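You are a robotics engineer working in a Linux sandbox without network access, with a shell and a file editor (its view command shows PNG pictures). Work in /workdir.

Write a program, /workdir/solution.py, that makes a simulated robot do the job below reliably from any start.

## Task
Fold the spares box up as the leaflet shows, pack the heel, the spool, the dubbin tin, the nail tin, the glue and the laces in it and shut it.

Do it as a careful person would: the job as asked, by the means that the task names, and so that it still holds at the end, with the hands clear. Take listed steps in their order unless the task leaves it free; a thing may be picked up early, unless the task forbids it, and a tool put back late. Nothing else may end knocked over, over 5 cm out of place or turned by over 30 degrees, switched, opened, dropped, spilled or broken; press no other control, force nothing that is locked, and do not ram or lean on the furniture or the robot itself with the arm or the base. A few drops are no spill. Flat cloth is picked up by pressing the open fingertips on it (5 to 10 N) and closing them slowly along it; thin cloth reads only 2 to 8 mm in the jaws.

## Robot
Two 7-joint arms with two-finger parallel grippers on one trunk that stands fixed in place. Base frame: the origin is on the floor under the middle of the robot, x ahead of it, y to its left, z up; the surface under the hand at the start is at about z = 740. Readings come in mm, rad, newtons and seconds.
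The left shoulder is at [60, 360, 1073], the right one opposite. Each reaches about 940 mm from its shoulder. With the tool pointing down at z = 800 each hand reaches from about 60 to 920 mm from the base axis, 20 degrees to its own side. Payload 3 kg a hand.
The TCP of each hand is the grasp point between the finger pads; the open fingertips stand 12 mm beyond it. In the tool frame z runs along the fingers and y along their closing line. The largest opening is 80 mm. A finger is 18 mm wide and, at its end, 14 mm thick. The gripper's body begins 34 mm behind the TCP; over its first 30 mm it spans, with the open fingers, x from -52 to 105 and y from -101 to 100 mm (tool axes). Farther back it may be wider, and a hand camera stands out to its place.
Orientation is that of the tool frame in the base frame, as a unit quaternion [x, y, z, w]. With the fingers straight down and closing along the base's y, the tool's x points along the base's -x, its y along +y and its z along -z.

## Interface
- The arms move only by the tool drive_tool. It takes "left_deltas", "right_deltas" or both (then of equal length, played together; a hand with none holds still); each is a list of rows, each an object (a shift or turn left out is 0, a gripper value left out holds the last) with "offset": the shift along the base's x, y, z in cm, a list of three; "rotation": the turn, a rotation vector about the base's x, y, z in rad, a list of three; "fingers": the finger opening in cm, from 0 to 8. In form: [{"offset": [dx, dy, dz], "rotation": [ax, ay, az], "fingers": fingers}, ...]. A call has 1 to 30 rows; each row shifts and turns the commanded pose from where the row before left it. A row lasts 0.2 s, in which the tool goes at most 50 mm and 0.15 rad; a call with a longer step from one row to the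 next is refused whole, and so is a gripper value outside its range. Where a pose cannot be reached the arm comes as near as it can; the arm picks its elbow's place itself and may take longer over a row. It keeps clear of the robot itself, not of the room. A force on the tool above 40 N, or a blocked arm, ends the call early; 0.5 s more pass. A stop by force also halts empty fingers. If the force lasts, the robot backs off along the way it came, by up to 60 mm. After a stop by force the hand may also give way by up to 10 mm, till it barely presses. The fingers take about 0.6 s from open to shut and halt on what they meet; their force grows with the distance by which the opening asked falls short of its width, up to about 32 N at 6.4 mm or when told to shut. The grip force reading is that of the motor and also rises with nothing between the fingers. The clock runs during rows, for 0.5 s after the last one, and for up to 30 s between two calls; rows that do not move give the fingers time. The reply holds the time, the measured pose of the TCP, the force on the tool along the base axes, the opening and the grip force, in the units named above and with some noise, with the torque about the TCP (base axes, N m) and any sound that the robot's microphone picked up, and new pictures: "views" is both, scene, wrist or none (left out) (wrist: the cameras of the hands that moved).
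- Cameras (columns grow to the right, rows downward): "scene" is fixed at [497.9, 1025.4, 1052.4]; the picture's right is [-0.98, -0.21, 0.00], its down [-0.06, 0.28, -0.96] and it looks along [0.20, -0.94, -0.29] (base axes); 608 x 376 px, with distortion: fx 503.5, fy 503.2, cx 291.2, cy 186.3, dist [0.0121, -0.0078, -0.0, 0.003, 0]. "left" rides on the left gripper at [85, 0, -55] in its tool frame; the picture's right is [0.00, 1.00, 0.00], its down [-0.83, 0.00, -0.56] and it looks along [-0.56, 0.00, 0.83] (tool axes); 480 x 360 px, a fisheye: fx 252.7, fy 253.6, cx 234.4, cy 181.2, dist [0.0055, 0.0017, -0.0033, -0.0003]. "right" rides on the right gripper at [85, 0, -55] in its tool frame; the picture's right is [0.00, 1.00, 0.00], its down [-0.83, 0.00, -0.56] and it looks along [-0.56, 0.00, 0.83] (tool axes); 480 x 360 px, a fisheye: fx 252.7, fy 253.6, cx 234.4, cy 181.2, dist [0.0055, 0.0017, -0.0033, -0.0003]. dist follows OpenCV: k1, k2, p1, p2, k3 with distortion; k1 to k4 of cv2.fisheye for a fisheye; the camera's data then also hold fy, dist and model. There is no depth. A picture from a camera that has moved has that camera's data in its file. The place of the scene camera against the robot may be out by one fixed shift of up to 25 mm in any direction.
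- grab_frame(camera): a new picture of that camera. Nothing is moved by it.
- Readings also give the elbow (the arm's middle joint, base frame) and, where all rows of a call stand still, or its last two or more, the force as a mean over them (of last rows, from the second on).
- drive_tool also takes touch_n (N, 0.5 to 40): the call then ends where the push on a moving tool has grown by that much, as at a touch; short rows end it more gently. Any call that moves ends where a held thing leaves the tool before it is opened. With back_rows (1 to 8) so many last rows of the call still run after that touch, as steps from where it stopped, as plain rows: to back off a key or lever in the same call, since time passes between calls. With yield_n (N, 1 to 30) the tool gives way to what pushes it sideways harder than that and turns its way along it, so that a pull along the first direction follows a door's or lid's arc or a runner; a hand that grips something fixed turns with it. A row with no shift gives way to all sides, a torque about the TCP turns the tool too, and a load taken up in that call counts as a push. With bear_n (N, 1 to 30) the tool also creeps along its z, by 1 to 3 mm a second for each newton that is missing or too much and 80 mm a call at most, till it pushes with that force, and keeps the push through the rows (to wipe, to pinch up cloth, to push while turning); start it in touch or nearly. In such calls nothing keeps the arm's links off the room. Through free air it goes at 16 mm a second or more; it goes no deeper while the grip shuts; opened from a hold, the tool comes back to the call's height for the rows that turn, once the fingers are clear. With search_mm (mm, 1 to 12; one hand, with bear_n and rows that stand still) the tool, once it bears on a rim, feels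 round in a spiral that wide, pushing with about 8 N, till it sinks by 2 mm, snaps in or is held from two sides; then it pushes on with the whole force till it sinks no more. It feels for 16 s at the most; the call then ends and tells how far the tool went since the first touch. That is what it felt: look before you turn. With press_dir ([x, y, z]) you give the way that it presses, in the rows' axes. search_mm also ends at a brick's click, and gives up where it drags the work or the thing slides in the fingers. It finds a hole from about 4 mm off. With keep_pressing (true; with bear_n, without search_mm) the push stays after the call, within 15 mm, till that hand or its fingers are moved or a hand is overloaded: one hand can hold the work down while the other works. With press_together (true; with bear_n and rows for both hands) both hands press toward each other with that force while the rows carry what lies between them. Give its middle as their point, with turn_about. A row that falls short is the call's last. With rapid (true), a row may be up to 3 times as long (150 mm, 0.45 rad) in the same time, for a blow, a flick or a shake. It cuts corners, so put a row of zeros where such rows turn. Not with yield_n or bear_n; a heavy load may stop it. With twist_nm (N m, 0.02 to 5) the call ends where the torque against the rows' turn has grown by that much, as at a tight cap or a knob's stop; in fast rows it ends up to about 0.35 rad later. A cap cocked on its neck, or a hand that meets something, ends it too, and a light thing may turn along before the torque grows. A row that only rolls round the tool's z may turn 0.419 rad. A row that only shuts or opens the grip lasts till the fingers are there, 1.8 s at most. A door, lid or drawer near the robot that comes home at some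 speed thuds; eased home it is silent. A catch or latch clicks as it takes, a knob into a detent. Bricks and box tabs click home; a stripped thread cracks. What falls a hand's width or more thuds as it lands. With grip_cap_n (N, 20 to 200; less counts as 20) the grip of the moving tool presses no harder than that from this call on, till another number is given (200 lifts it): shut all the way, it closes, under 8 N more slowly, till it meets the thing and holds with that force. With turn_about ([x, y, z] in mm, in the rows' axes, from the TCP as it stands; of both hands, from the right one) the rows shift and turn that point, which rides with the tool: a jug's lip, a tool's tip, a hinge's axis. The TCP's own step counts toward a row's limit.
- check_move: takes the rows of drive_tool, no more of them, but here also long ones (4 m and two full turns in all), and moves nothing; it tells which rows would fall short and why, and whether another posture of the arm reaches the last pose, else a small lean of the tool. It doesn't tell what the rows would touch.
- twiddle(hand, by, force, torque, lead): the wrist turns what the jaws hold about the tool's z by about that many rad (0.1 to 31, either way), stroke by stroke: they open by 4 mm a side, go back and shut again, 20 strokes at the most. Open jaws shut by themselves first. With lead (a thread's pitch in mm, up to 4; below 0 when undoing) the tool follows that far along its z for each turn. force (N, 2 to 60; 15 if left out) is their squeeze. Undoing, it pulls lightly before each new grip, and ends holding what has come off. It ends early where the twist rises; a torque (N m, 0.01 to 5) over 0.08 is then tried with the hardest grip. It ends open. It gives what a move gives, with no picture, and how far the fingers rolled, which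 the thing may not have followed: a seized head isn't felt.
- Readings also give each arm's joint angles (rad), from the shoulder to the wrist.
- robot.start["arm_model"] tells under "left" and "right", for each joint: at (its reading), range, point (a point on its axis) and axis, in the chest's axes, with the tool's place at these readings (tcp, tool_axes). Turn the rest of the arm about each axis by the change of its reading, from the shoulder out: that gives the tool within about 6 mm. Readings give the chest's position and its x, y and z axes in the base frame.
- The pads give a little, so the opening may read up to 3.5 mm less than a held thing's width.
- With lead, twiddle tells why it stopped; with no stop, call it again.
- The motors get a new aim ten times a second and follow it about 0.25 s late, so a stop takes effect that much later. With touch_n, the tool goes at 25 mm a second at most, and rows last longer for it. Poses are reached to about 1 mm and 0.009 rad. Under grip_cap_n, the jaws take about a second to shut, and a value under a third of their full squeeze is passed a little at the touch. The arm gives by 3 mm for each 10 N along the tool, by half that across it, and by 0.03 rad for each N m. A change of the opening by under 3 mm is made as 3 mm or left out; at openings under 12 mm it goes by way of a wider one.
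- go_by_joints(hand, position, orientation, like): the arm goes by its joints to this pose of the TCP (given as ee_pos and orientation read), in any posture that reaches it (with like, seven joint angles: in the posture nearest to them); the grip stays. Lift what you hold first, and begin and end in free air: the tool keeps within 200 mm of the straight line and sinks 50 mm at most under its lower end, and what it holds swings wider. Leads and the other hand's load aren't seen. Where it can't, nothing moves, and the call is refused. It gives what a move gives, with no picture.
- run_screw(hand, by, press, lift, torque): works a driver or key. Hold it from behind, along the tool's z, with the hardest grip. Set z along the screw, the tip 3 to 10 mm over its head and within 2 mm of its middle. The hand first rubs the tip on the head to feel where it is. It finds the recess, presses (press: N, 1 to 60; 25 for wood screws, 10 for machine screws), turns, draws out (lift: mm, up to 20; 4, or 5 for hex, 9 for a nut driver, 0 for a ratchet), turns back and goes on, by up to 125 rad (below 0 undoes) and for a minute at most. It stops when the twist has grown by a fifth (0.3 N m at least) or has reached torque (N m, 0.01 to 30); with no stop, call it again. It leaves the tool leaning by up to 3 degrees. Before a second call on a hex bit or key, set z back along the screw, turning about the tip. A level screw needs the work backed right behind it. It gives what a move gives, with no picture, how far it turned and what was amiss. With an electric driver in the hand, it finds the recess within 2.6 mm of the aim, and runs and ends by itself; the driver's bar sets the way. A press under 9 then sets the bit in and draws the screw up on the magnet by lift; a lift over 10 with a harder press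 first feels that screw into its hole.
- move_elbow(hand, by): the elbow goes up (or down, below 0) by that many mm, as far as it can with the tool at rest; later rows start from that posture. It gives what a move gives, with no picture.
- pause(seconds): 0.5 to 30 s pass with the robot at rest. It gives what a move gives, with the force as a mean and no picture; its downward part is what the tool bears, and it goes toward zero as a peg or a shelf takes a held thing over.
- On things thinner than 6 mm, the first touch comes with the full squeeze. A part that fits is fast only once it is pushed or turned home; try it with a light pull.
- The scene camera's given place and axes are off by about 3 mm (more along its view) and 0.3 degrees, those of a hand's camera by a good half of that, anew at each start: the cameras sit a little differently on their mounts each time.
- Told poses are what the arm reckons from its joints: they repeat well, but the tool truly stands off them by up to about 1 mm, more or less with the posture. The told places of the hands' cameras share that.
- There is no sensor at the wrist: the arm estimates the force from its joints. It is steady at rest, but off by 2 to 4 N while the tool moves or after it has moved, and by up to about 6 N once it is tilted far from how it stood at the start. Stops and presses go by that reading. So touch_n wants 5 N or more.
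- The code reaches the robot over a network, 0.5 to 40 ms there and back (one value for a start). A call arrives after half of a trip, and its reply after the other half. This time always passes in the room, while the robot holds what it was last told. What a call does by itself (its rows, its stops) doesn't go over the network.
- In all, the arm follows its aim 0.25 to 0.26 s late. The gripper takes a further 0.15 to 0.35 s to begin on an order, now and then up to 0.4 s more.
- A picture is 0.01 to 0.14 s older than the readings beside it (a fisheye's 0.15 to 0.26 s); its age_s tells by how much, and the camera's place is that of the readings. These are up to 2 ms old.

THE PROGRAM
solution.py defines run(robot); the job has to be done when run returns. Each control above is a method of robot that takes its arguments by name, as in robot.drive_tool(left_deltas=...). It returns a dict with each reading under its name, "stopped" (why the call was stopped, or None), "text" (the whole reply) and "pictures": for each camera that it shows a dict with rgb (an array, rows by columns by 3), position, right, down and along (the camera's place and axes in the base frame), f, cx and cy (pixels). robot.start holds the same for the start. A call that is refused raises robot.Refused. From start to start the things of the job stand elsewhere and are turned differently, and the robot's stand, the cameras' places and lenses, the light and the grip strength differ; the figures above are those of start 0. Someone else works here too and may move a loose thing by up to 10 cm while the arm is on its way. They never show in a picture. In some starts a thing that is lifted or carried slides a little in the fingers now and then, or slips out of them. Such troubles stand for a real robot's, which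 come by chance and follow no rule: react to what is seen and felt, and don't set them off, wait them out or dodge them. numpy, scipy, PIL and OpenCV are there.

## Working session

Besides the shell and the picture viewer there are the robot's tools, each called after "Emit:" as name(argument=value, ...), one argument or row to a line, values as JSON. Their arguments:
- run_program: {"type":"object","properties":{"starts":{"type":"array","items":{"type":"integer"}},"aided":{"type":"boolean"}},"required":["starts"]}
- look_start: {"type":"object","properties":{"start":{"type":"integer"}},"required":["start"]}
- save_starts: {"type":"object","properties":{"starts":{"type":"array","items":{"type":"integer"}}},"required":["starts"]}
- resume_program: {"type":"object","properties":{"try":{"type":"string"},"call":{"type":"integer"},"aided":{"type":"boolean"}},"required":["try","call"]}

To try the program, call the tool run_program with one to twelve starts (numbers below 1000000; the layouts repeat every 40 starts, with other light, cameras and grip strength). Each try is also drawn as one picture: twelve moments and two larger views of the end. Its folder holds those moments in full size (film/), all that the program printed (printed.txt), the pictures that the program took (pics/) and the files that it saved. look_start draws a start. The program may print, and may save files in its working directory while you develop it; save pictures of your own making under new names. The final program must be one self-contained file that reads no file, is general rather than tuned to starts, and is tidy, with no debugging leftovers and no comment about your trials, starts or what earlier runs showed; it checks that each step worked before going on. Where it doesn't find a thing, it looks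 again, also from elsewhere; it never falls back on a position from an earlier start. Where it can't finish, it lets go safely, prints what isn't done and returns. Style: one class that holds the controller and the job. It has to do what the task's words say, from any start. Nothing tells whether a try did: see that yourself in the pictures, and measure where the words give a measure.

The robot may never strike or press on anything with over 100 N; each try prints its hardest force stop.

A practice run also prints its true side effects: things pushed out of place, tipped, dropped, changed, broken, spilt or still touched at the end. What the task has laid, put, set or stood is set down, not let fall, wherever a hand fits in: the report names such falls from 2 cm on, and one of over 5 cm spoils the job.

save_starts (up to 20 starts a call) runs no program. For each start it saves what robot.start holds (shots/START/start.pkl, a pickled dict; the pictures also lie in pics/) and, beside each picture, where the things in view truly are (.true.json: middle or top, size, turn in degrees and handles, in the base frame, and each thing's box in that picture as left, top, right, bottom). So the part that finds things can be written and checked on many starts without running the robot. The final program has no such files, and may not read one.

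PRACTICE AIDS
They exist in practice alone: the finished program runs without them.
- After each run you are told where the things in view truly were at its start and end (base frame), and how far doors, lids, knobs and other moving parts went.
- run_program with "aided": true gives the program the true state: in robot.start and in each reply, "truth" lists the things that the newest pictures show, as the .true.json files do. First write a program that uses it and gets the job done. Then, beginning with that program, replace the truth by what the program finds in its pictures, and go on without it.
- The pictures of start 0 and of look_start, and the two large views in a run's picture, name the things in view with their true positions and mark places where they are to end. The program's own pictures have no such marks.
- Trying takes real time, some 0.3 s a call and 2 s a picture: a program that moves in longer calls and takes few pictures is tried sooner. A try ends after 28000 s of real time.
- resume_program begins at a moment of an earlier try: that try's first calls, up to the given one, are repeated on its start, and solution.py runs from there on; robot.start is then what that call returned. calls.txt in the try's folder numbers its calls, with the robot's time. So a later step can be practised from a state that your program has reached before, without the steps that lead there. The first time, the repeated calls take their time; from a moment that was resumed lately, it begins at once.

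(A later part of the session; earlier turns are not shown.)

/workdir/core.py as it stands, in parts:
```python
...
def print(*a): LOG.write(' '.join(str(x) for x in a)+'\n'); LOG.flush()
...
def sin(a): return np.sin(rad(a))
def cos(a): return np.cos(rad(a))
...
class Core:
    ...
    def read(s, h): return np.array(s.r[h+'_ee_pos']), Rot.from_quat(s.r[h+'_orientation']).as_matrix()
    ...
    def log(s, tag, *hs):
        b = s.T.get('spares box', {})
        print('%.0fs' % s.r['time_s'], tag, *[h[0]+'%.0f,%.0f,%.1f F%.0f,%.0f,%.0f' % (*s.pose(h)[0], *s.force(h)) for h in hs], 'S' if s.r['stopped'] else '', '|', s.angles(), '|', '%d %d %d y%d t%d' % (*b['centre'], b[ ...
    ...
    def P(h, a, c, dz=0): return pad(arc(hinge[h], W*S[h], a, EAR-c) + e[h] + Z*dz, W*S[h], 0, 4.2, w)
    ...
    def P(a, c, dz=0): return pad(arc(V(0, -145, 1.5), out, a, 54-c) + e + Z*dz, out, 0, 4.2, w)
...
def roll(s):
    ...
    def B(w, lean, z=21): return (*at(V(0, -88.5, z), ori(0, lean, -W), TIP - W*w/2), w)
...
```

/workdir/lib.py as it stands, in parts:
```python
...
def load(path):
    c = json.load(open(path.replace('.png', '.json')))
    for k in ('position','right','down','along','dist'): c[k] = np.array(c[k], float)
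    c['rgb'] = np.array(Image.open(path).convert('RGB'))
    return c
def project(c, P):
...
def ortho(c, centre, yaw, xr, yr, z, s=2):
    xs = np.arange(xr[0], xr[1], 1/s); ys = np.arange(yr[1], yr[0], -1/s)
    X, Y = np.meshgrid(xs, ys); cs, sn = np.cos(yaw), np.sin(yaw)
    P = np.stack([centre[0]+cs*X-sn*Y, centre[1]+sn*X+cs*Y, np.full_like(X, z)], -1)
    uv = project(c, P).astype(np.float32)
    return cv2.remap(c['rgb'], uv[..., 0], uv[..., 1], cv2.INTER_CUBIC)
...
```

View /workdir/v/a.png

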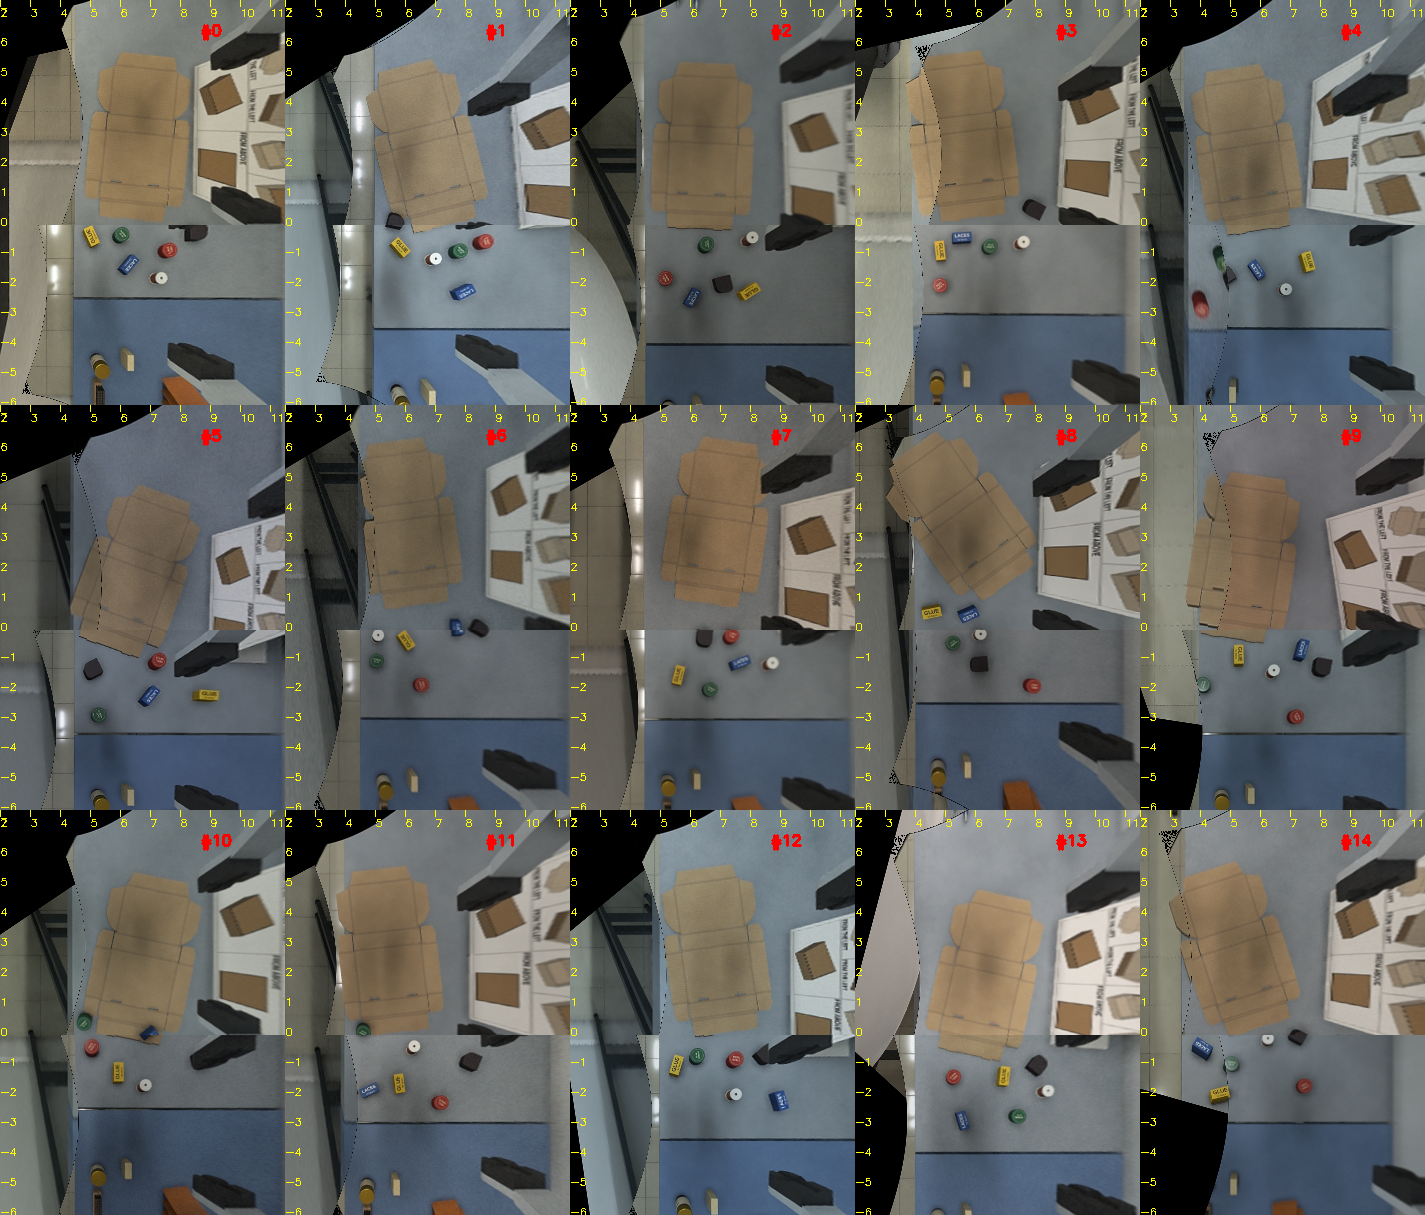

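```bash
cd /workdir && cat > t1.py <<'E'
from lib import *
import matplotlib; matplotlib.use('Agg')
E
python3 t1.py 2>&1 | tail -1; cat > t1.py <<'E'
from lib import *
np.set_printoptions(precision=2,suppress=True,linewidth=200)
def truth(i):
    T={}
    for f in glob.glob(f'shots/{i}/pics/*.true.json'):
        t=json.load(open(f))
        for x in (t if isinstance(t,list) else t['things']): T[x['name']]=x
    return T
def feat(rgb):
    l=np.log(rgb.astype(float)+6); return np.stack([l[...,0]-l[...,2], l[...,1]-(l[...,0]+l[...,2])/2, l.mean(-1)],-1)
def samp(c,P):
    uv=project(c,P).round().astype(int); ok=(uv[:,0]>5)&(uv[:,0]<475)&(uv[:,1]>5)&(uv[:,1]<215)
    return feat(c['rgb'][uv[ok,1],uv[ok,0]])
rng=np.random.default_rng(0)
acc={}
for i in range(40):
    T=truth(i); cl=load(f'shots/{i}/pics/000_left.png'); cr=load(f'shots/{i}/pics/000_right.png')
    b=T['spares box']; a=np.radians(b['yaw']); B=np.array([[np.cos(a),-np.sin(a),0],[np.sin(a),np.cos(a),0],[0,0,1]])
    card=samp(cl,b['centre']+np.c_[rng.uniform(-100,100,500),rng.uniform(-70,300,500),np.zeros(500)]@B.T)
    tl=samp(cl,b['centre']+np.c_[rng.uniform(-50,100,500),rng.uniform(360,400,500),np.zeros(500)]@B.T)
    tr=samp(cr,np.c_[rng.uniform(520,850,900),rng.uniform(-240,-100,900),np.full(900,740)])
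    t=np.median(tr,0)
    if len(tl)>20:
        acc.setdefault('card',[]).append(np.median(card,0)-np.median(tl,0)); acc.setdefault('tableL',[]).append(np.median(tl,0)); acc.setdefault('card sd',[]).append(card.std(0))
    acc.setdefault('tableR',[]).append(t)
    bl=samp(cr,np.c_[rng.uniform(680,750,200),rng.uniform(-500,-460,200),np.full(200,740)])
    if len(bl)>20: acc.setdefault('blue',[]).append(np.median(bl,0)-t)
    for n in ['heel','spool','dubbin tin','nail tin','glue','laces']:
        x=T[n]; s=samp(cr,np.c_[rng.uniform(-13,13,(200,2))+x['centre'][:2],np.full(200,x['foot_top_z'][1])])
        if len(s)>150: acc.setdefault(n,[]).append(np.median(s,0)-t)
for k,v in acc.items(): v=np.array(v); print(k,len(v),'min',v.min(0),'med',np.median(v,0),'max',v.max(0))
E
python3 t1.py
```

```text
ModuleNotFoundError: No module named 'matplotlib'
card 38 min [ 0.29  0.   -0.27] med [ 0.49  0.04 -0.15] max [ 0.5   0.04 -0.03]
tableL 38 min [-0.18 -0.02  4.58] med [-0.11  0.02  4.79] max [0.15 0.05 5.04]
card sd 38 min [0.01 0.   0.04] med [0.02 0.01 0.07] max [0.03 0.02 0.11]
tableR 40 min [-0.25 -0.01  4.43] med [-0.1   0.02  4.68] max [0.05 0.04 4.98]
dubbin tin 32 min [-0.11  0.05 -0.66] med [-0.04  0.28 -0.44] max [0.07 0.34 0.12]
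glue 25 min [ 1.03  0.31 -0.3 ] med [1.16 0.36 0.03] max [1.29 0.42 0.24]
laces 31 min [-0.54 -0.06 -0.46] med [-0.37 -0.05 -0.09] max [-0.3  -0.04  0.06]
blue 35 min [-0.34 -0.03 -0.37] med [-0.32 -0.03 -0.17] max [-0.29 -0.01  0.02]
heel 21 min [ 0.09 -0.06 -1.11] med [ 0.12 -0.05 -0.78] max [ 0.15 -0.04 -0.57]
nail tin 27 min [ 0.24 -0.35 -0.58] med [ 0.85 -0.26 -0.3 ] max [ 1.05 -0.08  0.66]
spool 29 min [ 0.08 -0.    0.37] med [0.1  0.   0.59] max [0.12 0.01 0.74]
```

```bash
cd /workdir && cat >> lib.py <<'E'
def truth(i):
    T={}
    for f in glob.glob(f'shots/{i}/pics/*.true.json'):
        t=json.load(open(f))
        for x in (t if isinstance(t,list) else t['things']): T[x['name']]=x
    return T
E
cat > t1.py <<'E'
from lib import *
rows=[]
for n in ['heel','spool','dubbin tin','nail tin','glue','laces']:
    row=[]
    for i in range(40):
        T=truth(i); x=T[n]; cr=load(f'shots/{i}/pics/000_right.png'); uv=project(cr,np.array([x['centre']]))[0]
        if not(30<uv[0]<450 and 30<uv[1]<200): continue
        row.append(ortho(cr,x['centre'],np.radians(x['yaw']),(-45,45),(-45,45),x['foot_top_z'][1],1.6))
    rows.append(np.hstack((row+[row[0]*0]*10)[:10]))
    if n in('heel','nail tin'): rows.append(np.hstack((row[10:]+[row[0]*0]*10)[:10]))
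Image.fromarray(np.vstack(rows)).save('v/a.png')
for i in (5,10): print([(n,x['centre'],x['size'],x['foot_top_z']) for n,x in truth(i).items() if n in('cream jar','suede eraser')])
print(truth(16)['leaflet'], truth(22)['leaflet'])
E
python3 t1.py
```

```text
[('cream jar', [522.0, -547.0, 763.0], [44.0, 44.0, 46.0], [740.0, 786.0]), ('suede eraser', [612.0, -532.0, 757.0], [48.0, 20.0, 34.0], [740.0, 774.0])]
[('suede eraser', [612.0, -432.0, 757.0], [48.0, 20.0, 34.0], [740.0, 774.0]), ('cream jar', [522.0, -447.0, 763.0], [44.0, 44.0, 46.0], [740.0, 786.0])]
{'name': 'leaflet', 'centre': [927.0, 195.0, 873.0], 'size': [420.0, 193.0, 265.0], 'yaw': -88.0, 'tilt': 0, 'foot_top_z': [740.0, 1005.0], 'box': [106, 203, 389, 344]} {'name': 'leaflet', 'centre': [778.0, 244.0, 873.0], 'size': [420.0, 193.0, 265.0], 'yaw': -88.0, 'tilt': 0, 'foot_top_z': [740.0, 1005.0], 'box': [44, 127, 360, 321]}
```

View /workdir/v/a.png

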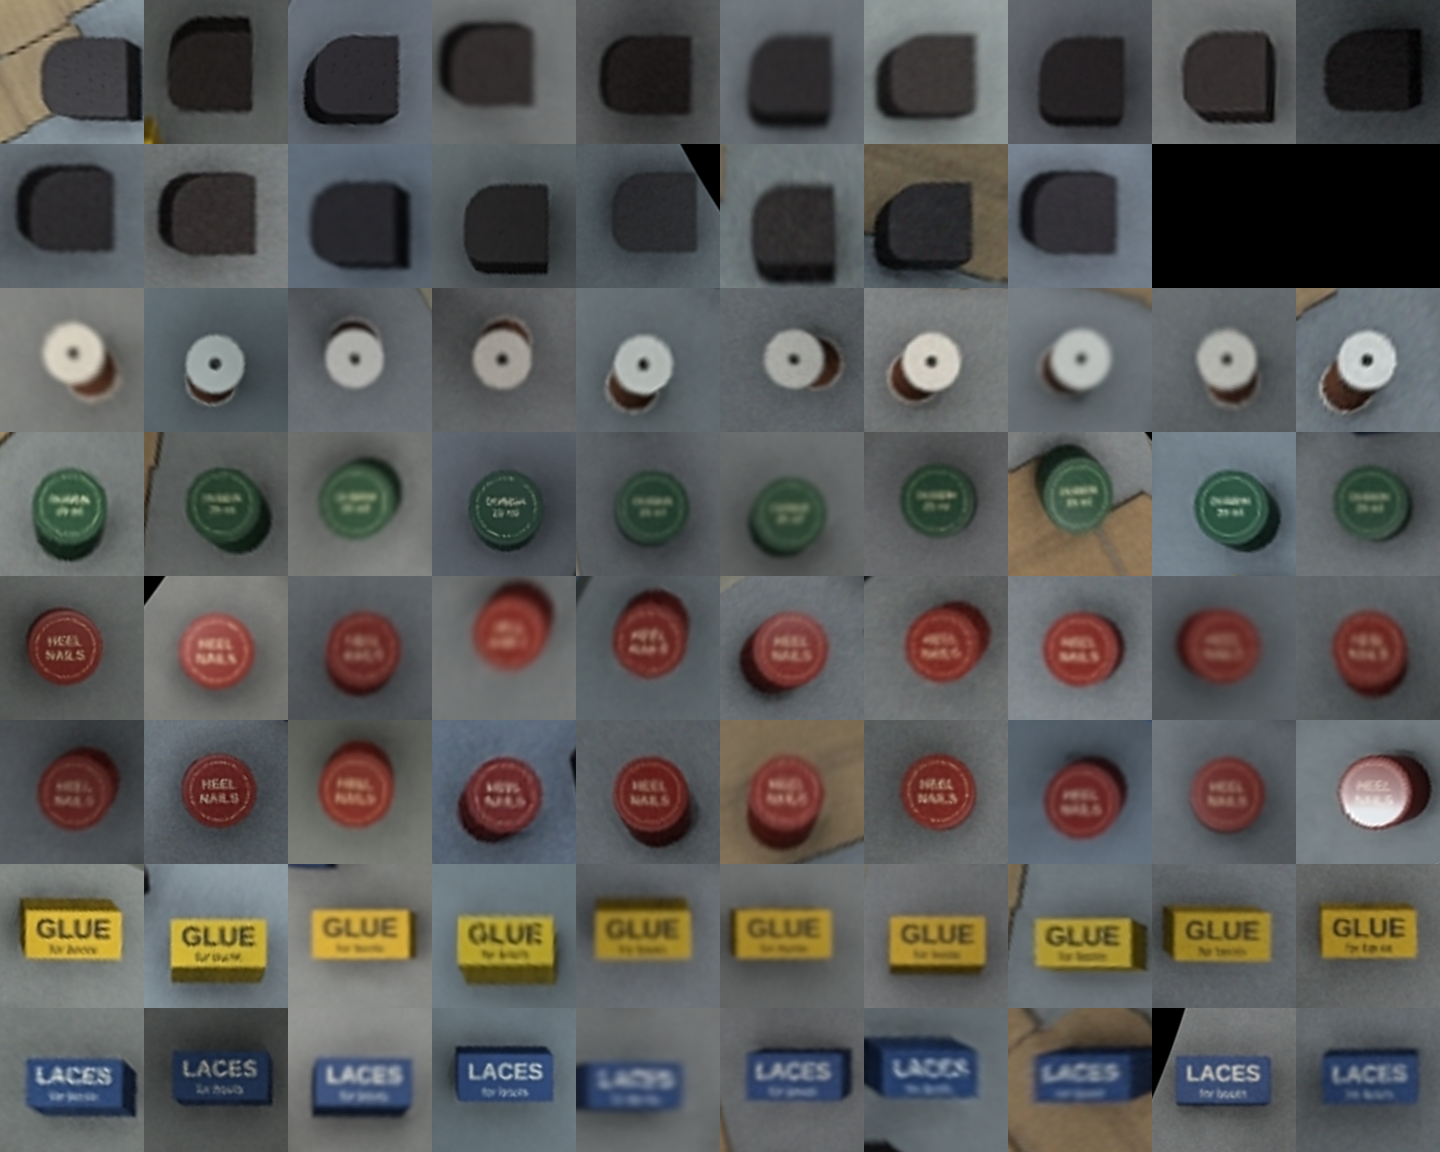

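```bash
cd /workdir
cat > head.py <<'E'
"""Folds the spares box up from its flat blank, packs the six spares and shuts the lid.

Lengths are in mm, angles in degrees. Most poses are given in the box's frame: its origin lies on the
table under the middle of the bottom, u runs away from the robot, v toward the lid and z up.
"""
import cv2
import numpy as np
from scipy.spatial.transform import Rotation

LEFT, RIGHT = 'left', 'right'
SIDE = {LEFT: 1, RIGHT: -1}
U, V, Z = np.eye(3)
TABLE = 740.0
TIP = 12 * Z
CARD = 3.0


def vec(*parts):
    return np.array(parts, float)


def sin(angle):
    return np.sin(np.radians(angle))


def cos(angle):
    return np.cos(np.radians(angle))


def turn(axis, angle):
    return Rotation.from_rotvec(axis / np.linalg.norm(axis) * np.radians(angle)).as_matrix()


def both_halves(half):
    return half + [(-u, v) for u, v in reversed(half)]


def blank_panels():
    """The blank as it lies flat: for each panel its parent, a point of its crease, the way it points, its outline."""
    tabs = [(104, -199), (78, -199), (75, -204), (45, -204), (42, -199)]
    panels = {
        'bottom': (None, (0, 0), None, both_halves([(110.5, 87), (110.5, -87)])),
        'front wall': ('bottom', (0, -87), -V, both_halves([(110, -87), (110, -141)])),
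        'wall top': ('front wall', (0, -141), -V, both_halves([(108, -141), (108, -149)])),
        'inner wall': ('wall top', (0, -149), -V, both_halves([(106.5, -149)] + tabs)),
        'back wall': ('bottom', (0, 87), V, both_halves([(110, 87), (110, 140)])),
        'lid': ('back wall', (0, 140), V, both_halves([(106.5, 140), (106.5, 301)])),
        'flap': ('lid', (0, 301), V, both_halves([(100, 301), (100, 330), (90, 346)])),
    }
    wing = [(106.5, 145), (120, 150), (133, 161), (143, 177), (150, 196), (150, 277), (106.5, 293)]
    ear = [(113.5, 83.5), (161, 83.5), (161, 122), (151, 143), (113.5, 143)]
    side = [(110.5, -85), (163, -85), (163, 85), (110.5, 85)]
    for name, su in (('near', -1), ('far', 1)):
        panels[f'{name} wing'] = ('lid', (su * 106.5, 0), su * U, [(su * u, v) for u, v in wing])
        panels[f'{name} side'] = ('bottom', (su * 110.5, 0), su * U, [(su * u, v) for u, v in side])
        for end, sv in (('front', -1), ('back', 1)):
            panels[f'{name} {end} ear'] = (f'{name} side', (0, sv * 83.5), sv * V, [(su * u, sv * v) for u, v in ear])
    return panels


def rim(outline, spacing=9.0):
    """Points along an outline, its corners among them, and the outward normal at each (zero at a corner)."""
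    corners = np.array(outline, float)
    following = np.roll(corners, -1, axis=0)
    winding = np.sign(np.sum(corners[:, 0] * following[:, 1] - corners[:, 1] * following[:, 0]))
    points, normals = [], []
    for a, b in zip(corners, following):
        length = np.linalg.norm(b - a)
        count = int(np.ceil(length / spacing))
        for i in range(count):
            points.append([*(a + (b - a) * i / count), 0])
            normals.append(np.cross([*(b - a), 0], Z) * winding / length * (i > 0))
    return np.array(points), np.array(normals)


PANELS = blank_panels()
RIMS = {name: rim(panel[3]) for name, panel in PANELS.items()}
RIM_ENDS = np.cumsum([len(points) for points, _ in RIMS.values()])[:-1]


def folded(shape):
    """The rims of the folded blank in the base frame: the under face, the upper face and the outward normals."""
    placing, under, upper, normals = {}, [], [], []
    for name, (parent, crease, out, _) in PANELS.items():
        if parent is None:
            axes, origin = turn(Z, shape['yaw']), vec(shape['x'], shape['y'], TABLE)
        else:
            axes, origin = placing[parent]
            hinge, bend = vec(*crease, CARD / 2), turn(vec(out[1], -out[0], 0), shape[name])
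            axes, origin = axes @ bend, origin + axes @ (hinge - bend @ hinge)
        placing[name] = axes, origin
        under.append(origin + RIMS[name][0] @ axes.T)
        upper.append(under[-1] + CARD * axes[:, 2])
        normals.append(RIMS[name][1] @ axes.T)
    return np.vstack(under), np.vstack(upper), np.vstack(normals)


def project(picture, points, mount):
    """Pixels of base-frame points in a hand camera's fisheye picture; mount is the camera's shift and turn."""
    axes = np.array([picture['right'], picture['down'], picture['along']])
    seen = ((points - picture['position']) @ axes.T - mount[:3]) @ Rotation.from_rotvec(np.radians(mount[3:])).as_matrix()
    radius = np.hypot(seen[..., 0], seen[..., 1]) + 1e-9
    angle = np.arctan2(radius, seen[..., 2])
    scale = angle * np.polyval([*picture['dist'][::-1], 1], np.minimum(angle ** 2, 2)) / radius
    return seen[..., :2] * scale[..., None] * (picture['f'], picture['fy']) + (picture['cx'], picture['cy'])


def fill(size, polygons):
    mask = np.zeros(size, np.uint8)
    for polygon in polygons:
        cv2.fillPoly(mask, [np.round(polygon * 8).astype(np.int32)], 1, shift=3)
    return mask > 0


def sample(image, pixels):
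    pixels = pixels.astype(np.float32)
    return cv2.remap(image.astype(np.float32), pixels[..., 0], pixels[..., 1], cv2.INTER_LINEAR)


def descend(cost, start, steps, halvings):
    """Pattern search over the entries of start that steps names; gives the least cost and where it is."""
    best, least = dict(start), cost(start)
    for level in range(halvings + 1):
        improved = True
        while improved:
            improved = False
            for key, step in steps.items():
                for sign in (1, -1):
                    while True:
                        trial = {**best, key: best[key] + sign * step / 2 ** level}
                        value = cost(trial)
                        if value >= least:
                            break
                        best, least, improved = trial, value, True
    return least, best


E
cat > vision.py <<'E'
    # Seeing

    def develop(self, hand, reply):
        """A hand camera's picture with its colours taken against the table's grey and the hand itself masked out."""
        picture = dict(reply['pictures'][hand], hand=hand)
        rgb = cv2.GaussianBlur(picture['rgb'].astype(np.float32), (0, 0), 0.8) + 6
        red, green, blue = np.log(rgb).transpose(2, 0, 1)
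        hue = np.dstack([red - blue, green - (red + blue) / 2])
        axes = np.array([picture['right'], picture['down'], picture['along']])
        rows, columns = np.indices(red.shape)
        clear = np.hypot((columns - picture['cx']) / picture['f'], (rows - picture['cy']) / picture['fy']) < 1.0
        half = self.reading[f'{hand}_width'] / 2
        fingers = [[(x, sign * (half + y), z) for x in (-13, 13) for y, z in ((-2, 14), (14, 14), (30, -22), (30, -36), (-2, -36))]
                   for sign in (1, -1)]
        body = [(22, y, -31) for y in range(-110, 111, 10)] + [(22, y, -80) for y in range(110, -111, -10)]
        view = np.array([[0, 1, 0], [-0.83, 0, -0.56], [-0.56, 0, 0.83]])
        parts = [project(picture, picture['position'] + (np.array(part) - (85, 0, -55)) @ view.T @ axes, np.zeros(6))
                 for part in (*fingers, body)]
        clear &= ~fill(red.shape, [cv2.convexHull(part.astype(np.float32))[:, 0] for part in parts[:2]] + parts[2:])
        if hand not in self.grey:
            grey = vec(-0.1, 0.02)
            for reach in (0.2, 0.16, 0.12, 0.08, 0.08):
                grey = np.median(hue[clear & (np.linalg.norm(hue - grey, axis=2) < reach)], axis=0)
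            self.grey[hand] = grey
        warm, tint = (hue - self.grey[hand]).transpose(2, 0, 1)
        picture.update(clear=clear, warm=warm, tint=tint, light=(red + green + blue) / 3,
                       brown=rgb[..., 0] - rgb[..., 2] * np.exp(self.grey[hand][0]),
                       card=(warm > 0.28) & (warm < 1.0) & (np.abs(tint - 0.08 * warm) < 0.1))
        return picture

    def pixels(self, picture, points):
        return project(picture, points, self.mount[picture['hand']])

    def mismatch(self, pictures, shape):
        """The share by which the folded blank's silhouette and the card in the pictures differ."""
        under, upper, _ = folded(shape)
        wrong = seen = 0
        for picture in pictures:
            card, clear = picture['card'][::2, ::2], picture['clear'][::2, ::2]
            drawn = fill(card.shape, np.split(self.pixels(picture, (under + upper) / 2) / 2, RIM_ENDS))
            wrong += np.count_nonzero((drawn ^ card) & clear)
            seen += np.count_nonzero(card & clear)
        return wrong / max(seen, 1)

    def outline_matches(self, picture, shape, reach):
        """Pairs the silhouette's points with the card's edge nearby: point numbers, normals and pixels found."""
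        under, upper, normals = folded(shape)
        low, high = self.pixels(picture, under), self.pixels(picture, upper)
        drawn = fill(picture['card'].shape, np.split(low, RIM_ENDS) + np.split(high, RIM_ENDS))
        along = np.vstack([np.roll(part, -1, axis=0) - part for part in np.split(high, RIM_ENDS)])
        across = along[:, ::-1] * (1, -1) / (np.linalg.norm(along, axis=1, keepdims=True) + 1e-9)
        across *= np.sign(np.sum(across * (self.pixels(picture, upper + normals) - high), axis=1, keepdims=True))
        on_top = np.sum((high - low) * across, axis=1) > 0
        steps = np.arange(-reach - 2, reach + 2.1, 0.5)
        lines = np.where(on_top[:, None], high, low)[:, None] + steps[:, None] * across[:, None]
        brown, card = sample(picture['brown'], lines), sample(picture['card'], lines)
        drop = (brown[:, 2:-6] - brown[:, 6:-2]) * (card[:, :-8] > 0.5) * (card[:, 8:] < 0.5)
        weight = np.maximum(drop - 0.6 * drop.max(axis=1, keepdims=True), 0)
        offset = weight @ steps[4:-4] / (weight.sum(axis=1) + 1e-9)
        good = (normals.any(axis=1) & (drop.max(axis=1) > 6) & (sample(picture['clear'], lines).min(axis=1) > 0.9)
                & (sample(drawn, lines)[:, steps >= 2.5].max(axis=1) < 0.5))
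        found = lines[:, len(steps) // 2] + offset[:, None] * across
        return np.flatnonzero(good) + len(under) * on_top[good], across[good], found[good]

    def refine(self, pictures, shape, creases, calibrate=False):
        """Least squares on the silhouette's edges for the box's place, the named creases and the cameras' mounts."""
        keys = ['x', 'y', 'yaw', *creases]
        first = np.concatenate([[shape[key] for key in keys], self.mount[LEFT], self.mount[RIGHT]])
        spread = np.concatenate([[20, 20, 5], [8] * len(creases), 2 * ([3, 3, 4, 0.4, 0.4, 0.4] if calibrate else [1e-3] * 6)])
        count = len(first) if calibrate else len(keys)

        def unpack(values):
            return {**shape, **dict(zip(keys, values))}, {LEFT: values[-12:-6], RIGHT: values[-6:]}

        def misses(values, matches):
            trial, mount = unpack(values)
            points = np.vstack(folded(trial)[:2])
            return np.concatenate([np.sum((project(picture, points[index], mount[picture['hand']]) - found) * across, axis=1)
                                   for picture, (index, across, found) in zip(pictures, matches)])

        values = first.copy()
        for reach in (9, 9, 6, 4, 3, 3) if calibrate else (6, 4, 3, 3):
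            matches = [self.outline_matches(picture, unpack(values)[0], reach) for picture in pictures]
            miss = misses(values, matches)
            slope = np.array([misses(values + 0.05 * step, matches) - miss for step in np.eye(len(values))[:count]]).T / 0.05
            weighted = slope.T / (1 + (4 * miss / reach) ** 2) / 4
            firmness = spread[:count] ** -2.0
            values[:count] -= np.linalg.solve(weighted @ slope + np.diag(firmness), weighted @ miss + firmness * (values - first)[:count])
            self.mount = unpack(values.copy())[1]
        return unpack(values)[0], misses(values, matches)

    def top_view(self, picture, image, height=0.0):
        """An image laid out on a level plane, on the grid of the table's map."""
        return sample(image, self.pixels(picture, MAP + height * Z))

    def first_guess(self, pictures):
        """The flat blank's rough place, from the largest patch of card on the table."""
        card = sum(self.top_view(picture, picture['card'] & picture['clear']) for picture in pictures) > 0.5
        count, labels, stats, _ = cv2.connectedComponentsWithStats(card.astype(np.uint8))
        if count < 2:
            return None
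        middle = MAP[labels == 1 + np.argmax(stats[1:, cv2.CC_STAT_AREA])].mean(axis=0)
        guesses = [dict(dict.fromkeys(CREASES, 0.0), x=middle[0] + 55 * sin(yaw), y=middle[1] - 55 * cos(yaw), yaw=yaw)
                   for yaw in range(-160, 181, 20)]
        guesses.sort(key=lambda guess: self.mismatch(pictures, guess))
        fits = [descend(lambda shape: self.mismatch(pictures, shape), guess, {'x': 16, 'y': 16, 'yaw': 6}, 3) for guess in guesses[:3]]
        return min(fits, key=lambda fit: fit[0])[1]
E
cat >> head.py <<'E'
CREASES = [name for name in PANELS if name != 'bottom']
CELL = 2.0
MAP = np.dstack([*np.meshgrid(np.arange(240, 1100, CELL), np.arange(-600, 760, CELL), indexing='ij'), np.full((430, 680), TABLE)])


E
cat > t2.py <<'E'
import pickle,time,sys
from lib import truth
from PIL import Image
exec(open('head.py').read()+'class B:\n'+open('vision.py').read())
np.set_printoptions(precision=1,suppress=True,linewidth=200)
acc=0; wsum=0; res={}
gu,gv=np.meshgrid(np.arange(-175,175,.25),np.arange(360,-215,-.25)); G=np.dstack([gu,gv,gu*0+2])
for i in range(40):
    st=pickle.load(open(f'shots/{i}/start.pkl','rb')); b=B(); b.reading=st; b.grey={}; b.mount={LEFT:np.zeros(6),RIGHT:np.zeros(6)}
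    t=time.time(); P=[b.develop(h,st) for h in (LEFT,RIGHT)]
    g=b.first_guess(P); t1=time.time()-t
    sh,miss=b.refine(P,g,[],True); T=truth(i)['spares box']
    print(i,np.array([sh['x']-T['centre'][0],sh['y']-T['centre'][1],sh['yaw']-T['yaw']]),b.mount[LEFT],b.mount[RIGHT],len(miss),'%.2f %.3f %.1fs %.1fs'%(np.median(abs(miss)),b.mismatch(P,sh),t1,time.time()-t))
    px=b.pixels(P[0],G@turn(Z,sh['yaw']).T+(sh['x'],sh['y'],740)); w=sample(P[0]['clear'],px)
    acc=acc+sample(P[0]['rgb'],px)*w[...,None]; wsum=wsum+w
im=(acc/np.maximum(wsum,1e-3)[...,None]); np.save('v/mean.npy',im.astype(np.float32))
E
python3 t2.py
```

```text
0 [-2.   0.9  0.1] [ 1.1 -0.1  0.1  0.2  0.1  0.2] [-1.2 -0.4  1.4  0.1 -0.1 -0.1] 253 0.25 0.127 0.3s 0.4s
1 [-1.5 -0.8  0.1] [-0.1  0.4 -0.1  0.1  0.   0. ] [ 0.1 -0.  -0.8 -0.   0.1  0. ] 211 0.13 0.074 0.3s 0.4s
2 [-3.4 -0.7  0.5] [-0.6 -0.7  4.   0.3  0.  -0. ] [ 0.6 -1.2  0.8  0.2  0.1 -0. ] 240 0.34 0.098 0.3s 0.4s
3 [ 1.2  0.1 -0.1] [-0.5 -0.3  0.3  0.1 -0.   0.1] [ 0.5 -1.   3.1  0.2 -0.1 -0.2] 171 0.20 0.110 0.3s 0.4s
4 [-3.1  1.6 -0.1] [0.1 0.5 0.8 0.1 0.  0.1] [-0.1 -1.1  0.6  0.   0.  -0.1] 221 0.25 0.121 0.3s 0.4s
5 [0.7 0.7 0.2] [ 0.6  0.8 -2.  -0.  -0.   0.1] [-0.5 -0.6  1.4 -0.1  0.1 -0. ] 205 0.29 0.172 0.3s 0.4s
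6 [-1.5 -0.3 -0.4] [ 0.2  0.3  1.8 -0.  -0.  -0. ] [-0.2 -0.7 -0.9  0.2  0.1 -0. ] 206 0.17 0.165 0.3s 0.4s
7 [-4.8  1.  -0.4] [-0.9  0.9 -0.5  0.1  0.1  0.1] [ 0.9 -0.2 -1.4 -0.   0.3  0.1] 232 0.21 0.170 0.3s 0.4s
8 [-2.4 -0.3  0.3] [-0.3  0.1  1.8  0.  -0.3 -0.2] [ 0.3 -0.5 -0.8  0.1  0.  -0.1] 213 0.17 0.108 0.3s 0.4s
9 [0.2 1.8 0.4] [ 0.7 -0.5 -0.3  0.1 -0.   0.1] [-0.7  0.6  0.1 -0.2 -0.   0.1] 161 0.13 0.149 0.3s 0.4s
10 [-3.8  0.9  0.3] [ 0.2  0.9  2.1  0.2 -0.  -0.1] [-0.2 -2.1  1.   0.1  0.1 -0.2] 215 0.22 0.130 0.3s 0.4s
11 [-2.1  1.2  0.4] [ 0.8  0.3 -0.5  0.2  0.1  0. ] [-0.8 -0.1  0.1 -0.1  0.   0. ] 217 0.28 0.132 0.3s 0.3s
12 [-2.9 -0.2 -0.1] [-0.  -0.2  2.8  0.1 -0.  -0.2] [ 0.1 -0.6 -0.7  0.1  0.1  0.1] 228 0.25 0.128 0.3s 0.4s
13 [-2.5  2.8  0.5] [ 0.7  1.2 -1.1  0.   0.2  0. ] [-0.7 -1.   0.6  0.1  0.2  0.1] 282 0.28 0.140 0.3s 0.4s
14 [-0.9  2.6 -0.4] [ 0.5 -0.3  1.9  0.3  0.1 -0. ] [-0.5 -0.6  0.5  0.1 -0.  -0. ] 190 0.28 0.142 0.3s 0.4s
15 [-3.7  2.3 -0.2] [-0.5  0.4  2.   0.1 -0.1 -0. ] [ 0.5 -1.3  0.3  0.2  0.1 -0.2] 209 0.30 0.120 0.3s 0.4s
16 [-2.2  1.8  0.2] [ 0.8  0.2 -0.9  0.1  0.  -0. ] [-0.8 -0.4  1.5  0.1 -0.1  0. ] 167 0.17 0.144 0.3s 0.4s
17 [-2.6 -0.1 -0.5] [ 0.1 -0.3  0.5  0.1  0.   0. ] [-0.1 -0.4  1.4  0.1  0.   0. ] 220 0.25 0.157 0.3s 0.3s
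18 [ 0.   2.4 -0.1] [ 0.3 -0.3 -0.2  0.1  0.1 -0. ] [-0.3  0.2  0.5  0.1 -0.1  0.1] 158 0.24 0.123 0.3s 0.4s
19 [-2.4  0.1 -0.3] [-0.  -1.6  3.2  0.2  0.   0.1] [ 0.  -0.   1.   0.  -0.1 -0. ] 148 0.26 0.173 0.3s 0.4s
20 [-2.5  0.9 -0.5] [-0.3 -0.7 -2.4  0.3 -0.1  0.1] [ 0.3  1.1  1.3 -0.1  0.1  0.1] 211 0.30 0.158 0.3s 0.4s
21 [-2.5 -0.9  0.1] [0.6 0.1 0.6 0.1 0.1 0. ] [-0.5 -1.   2.   0.1 -0.  -0. ] 217 0.39 0.086 0.3s 0.4s
22 [ 2.2  3.6 -0.1] [ 0.4  0.1 -2.   0.1 -0.1  0.1] [-0.4  0.4  0.5 -0.1 -0.  -0. ] 129 0.14 0.341 0.4s 0.4s
23 [-1.8  0.4 -0.1] [ 0.3  0.2  2.4  0.1  0.1 -0. ] [-0.2 -2.   2.5  0.2  0.  -0.1] 215 0.22 0.104 0.3s 0.4s
24 [-1.6  2.  -0.3] [-0.5  0.6  2.   0.2  0.1 -0. ] [ 0.5 -1.3 -0.1  0.1  0.3  0. ] 245 0.29 0.091 0.3s 0.4s
25 [2.  0.5 0.2] [ 0.4  0.4 -2.1  0.  -0.   0.1] [-0.4 -0.6  2.4 -0.  -0.1 -0.1] 142 0.14 0.188 0.4s 0.4s
26 [-2.3  0.2 -0.1] [-0.5  0.7 -2.1  0.1  0.  -0. ] [ 0.5 -0.5  1.6  0.2 -0.   0. ] 193 0.28 0.119 0.3s 0.4s
27 [2.8 1.6 0.4] [ 0.9  1.2 -3.5 -0.   0.2  0.1] [-0.8 -0.2  0.7 -0.1 -0.1  0. ] 152 0.17 0.149 0.3s 0.4s
28 [-3.4  1.9 -0.1] [ 0.5 -0.5 -1.9  0.2  0.1  0.1] [-0.5  0.2  2.7  0.1 -0.1  0.1] 197 0.20 0.159 0.3s 0.3s
29 [-0.2  2.5  0.5] [-0.3  0.4  1.1  0.1  0.1  0.1] [ 0.3 -0.4 -0.9  0.1  0.  -0. ] 200 0.28 0.131 0.3s 0.4s
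30 [-1.7  1.9 -0.3] [ 1.4 -1.2  1.2  0.2  0.2  0.1] [-1.4 -0.7  3.6 -0.  -0.3 -0.1] 155 0.20 0.154 0.3s 0.4s
31 [ 0.5  4.7 -0.6] [-0.2  1.4 -0.3  0.2  0.  -0.1] [ 0.2 -0.9 -1.1  0.1  0.1 -0. ] 210 0.28 0.114 0.3s 0.4s
32 [-1.4  1.2 -0.1] [-0.4  0.2  2.3  0.1  0.1  0. ] [ 0.4 -0.5 -1.7  0.   0.1 -0. ] 178 0.37 0.135 0.3s 0.4s
33 [-3.1  0.8 -0.4] [ 0.7 -0.6  3.   0.3  0.  -0. ] [-0.7 -0.6  0.1  0.1 -0.  -0.1] 192 0.28 0.108 0.3s 0.3s
34 [-2.7  0.5 -0.3] [-0.1 -0.6 -2.9  0.2  0.1  0.1] [ 0.1  0.8  2.4  0.  -0.2  0.1] 138 0.23 0.288 0.3s 0.3s
35 [-2.5 -0.3 -0.1] [ 0.6 -0.1  1.9  0.   0.  -0.1] [-0.6 -0.3 -0.8 -0.1  0.   0.1] 205 0.21 0.111 0.3s 0.3s
36 [-1.3  2.6 -0.6] [ 0.3  0.3 -0.2  0.1  0.2  0.2] [-0.3 -0.5  0.8 -0.   0.1  0. ] 233 0.27 0.096 0.3s 0.4s
37 [-1.6  0.   0.1] [-0.6 -1.1  2.2  0.1 -0.1  0. ] [ 0.7 -0.   0.8  0.1  0.   0. ] 143 0.28 0.148 0.3s 0.4s
38 [0.  1.  0.4] [-0.1  1.  -2.3  0.1  0.1  0.1] [ 0.   0.  -0.5 -0.1  0.1 -0. ] 183 0.28 0.203 0.3s 0.4s
39 [-1.2  0.1  0.3] [ 0.4 -0.   0.6  0.  -0.  -0.1] [-0.4 -0.4  0.4 -0.1  0.   0. ] 149 0.18 0.165 0.3s 0.4s
```

```bash
cd /workdir && cat > t3.py <<'E'
from PIL import Image
exec(open('head.py').read())
im=np.load('v/mean.npy'); im=np.clip((im-70)*2.2,0,255).astype(np.uint8).copy()
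for n,p in PANELS.items():
    pts=np.array([((u+175)*4,(360-v)*4) for u,v in p[3]]).astype(np.int32); cv2.polylines(im,[pts],True,(255,0,0),1)
a=im[:1150,700:]; b=im[1150:,700:]; c=im[:1150,:700]; d=im[1150:,:700]
Image.fromarray(np.hstack([c,a])).save('v/a.png'); Image.fromarray(np.hstack([d,b])[450:]).save('v/b.png')
E
python3 t3.py
```

```text
(no output)
```

View /workdir/v/a.png

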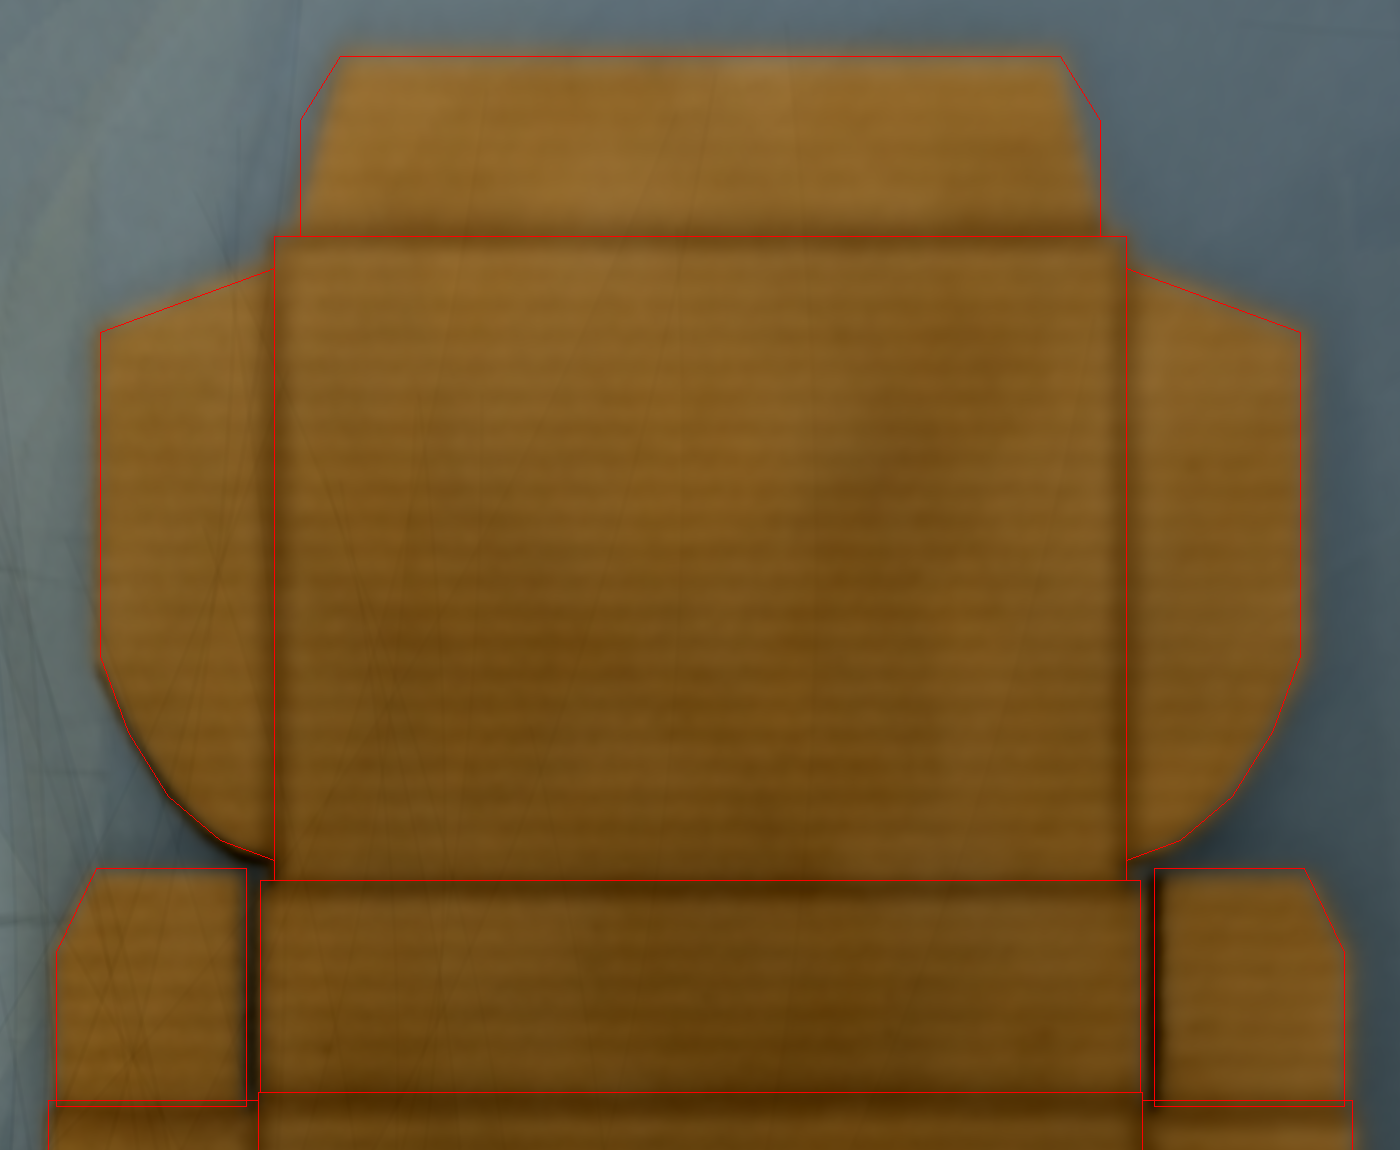

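View /workdir/v/b.png

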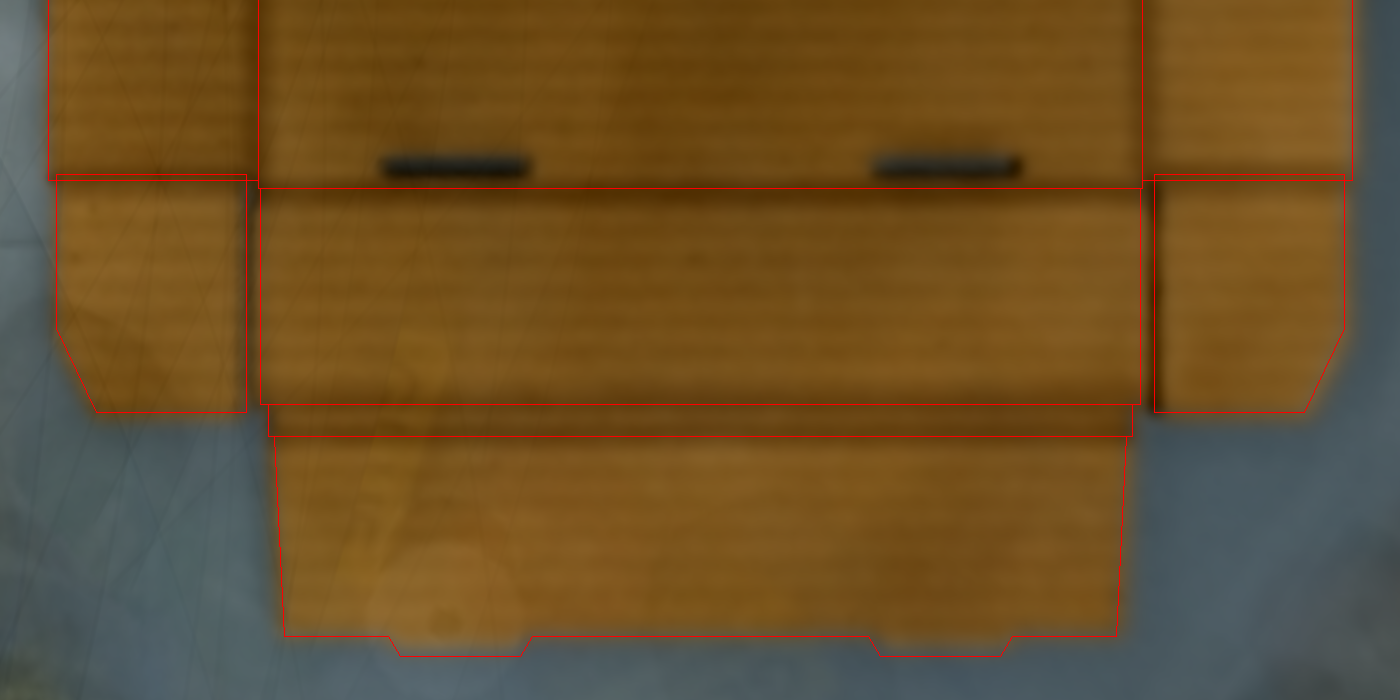

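```bash
cd /workdir && cat > t3.py <<'E'
from lib import *
np.set_printoptions(precision=2,suppress=True,linewidth=200)
acc={}
for i in range(40):
    T=truth(i); b=T['spares box']; c=np.array(b['centre'][:2])
    yaw=np.radians(b['yaw'])
    for n in ('spares box lid flap','spares box lid','spares box inner wall'):
        if n in T: d=np.array(T[n]['centre'][:2])-c; a=np.arctan2(d[1],d[0])-np.pi/2+(np.pi if 'inner' in n else 0); yaw=(a+np.pi)%(2*np.pi)-np.pi; break
    B=np.array([[np.cos(yaw),np.sin(yaw)],[-np.sin(yaw),np.cos(yaw)]])
    for n,t in T.items():
        if 'pivot' in t:
            acc.setdefault(n,[]).append(np.r_[B@(t['pivot'][:2]-c),t['pivot'][2],B@(t['centre'][:2]-c),t['centre'][2], B@(t.get('handles',[[*c]])[0][:2]-c)])
for n,v in acc.items(): print(n,len(v),np.mean(v,0))
E
python3 t3.py
```

```text
spares box back wall 40 [ -0.02  86.67 741.25   0.03 113.23 741.25   0.     0.  ]
spares box left back ear 24 [-138.76   83.25  741.29 -138.1   112.58  741.29 -127.51  135.24]
spares box left side 34 [-111.48    0.16  741.29 -138.12   -0.    741.26    0.      0.  ]
spares box lid 12 [  0.03 139.66 741.08  -0.   221.3  741.33   0.     0.  ]
spares box left lid wing 8 [-106.93  221.34  741.38 -127.4   224.95  741.38 -143.74  237.26]
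spares box right back ear 20 [138.71  83.16 741.25 138.09 112.65 741.25 133.89 135.24]
spares box front wall 39 [   0.1   -86.58  741.31   -0.02 -113.19  741.26    0.      0.  ]
spares box left front ear 22 [-138.79  -83.18  741.32 -137.92 -112.65  741.27 -127.36 -135.14]
spares box wall top 33 [  -0.   -139.6   741.21    0.14 -143.21  741.21    0.      0.  ]
spares box right side 29 [111.48   0.04 741.34 138.24  -0.05 741.34   0.     0.  ]
spares box right front ear 16 [ 138.65  -83.42  741.25  137.94 -112.6   741.25  133.54 -135.32]
spares box inner wall 23 [  -0.02 -146.38  741.22    0.   -172.49  741.22   -0.12 -190.73]
spares box right lid wing 3 [107.28 221.51 741.33 128.07 224.93 741.33 143.94 237.06]
```

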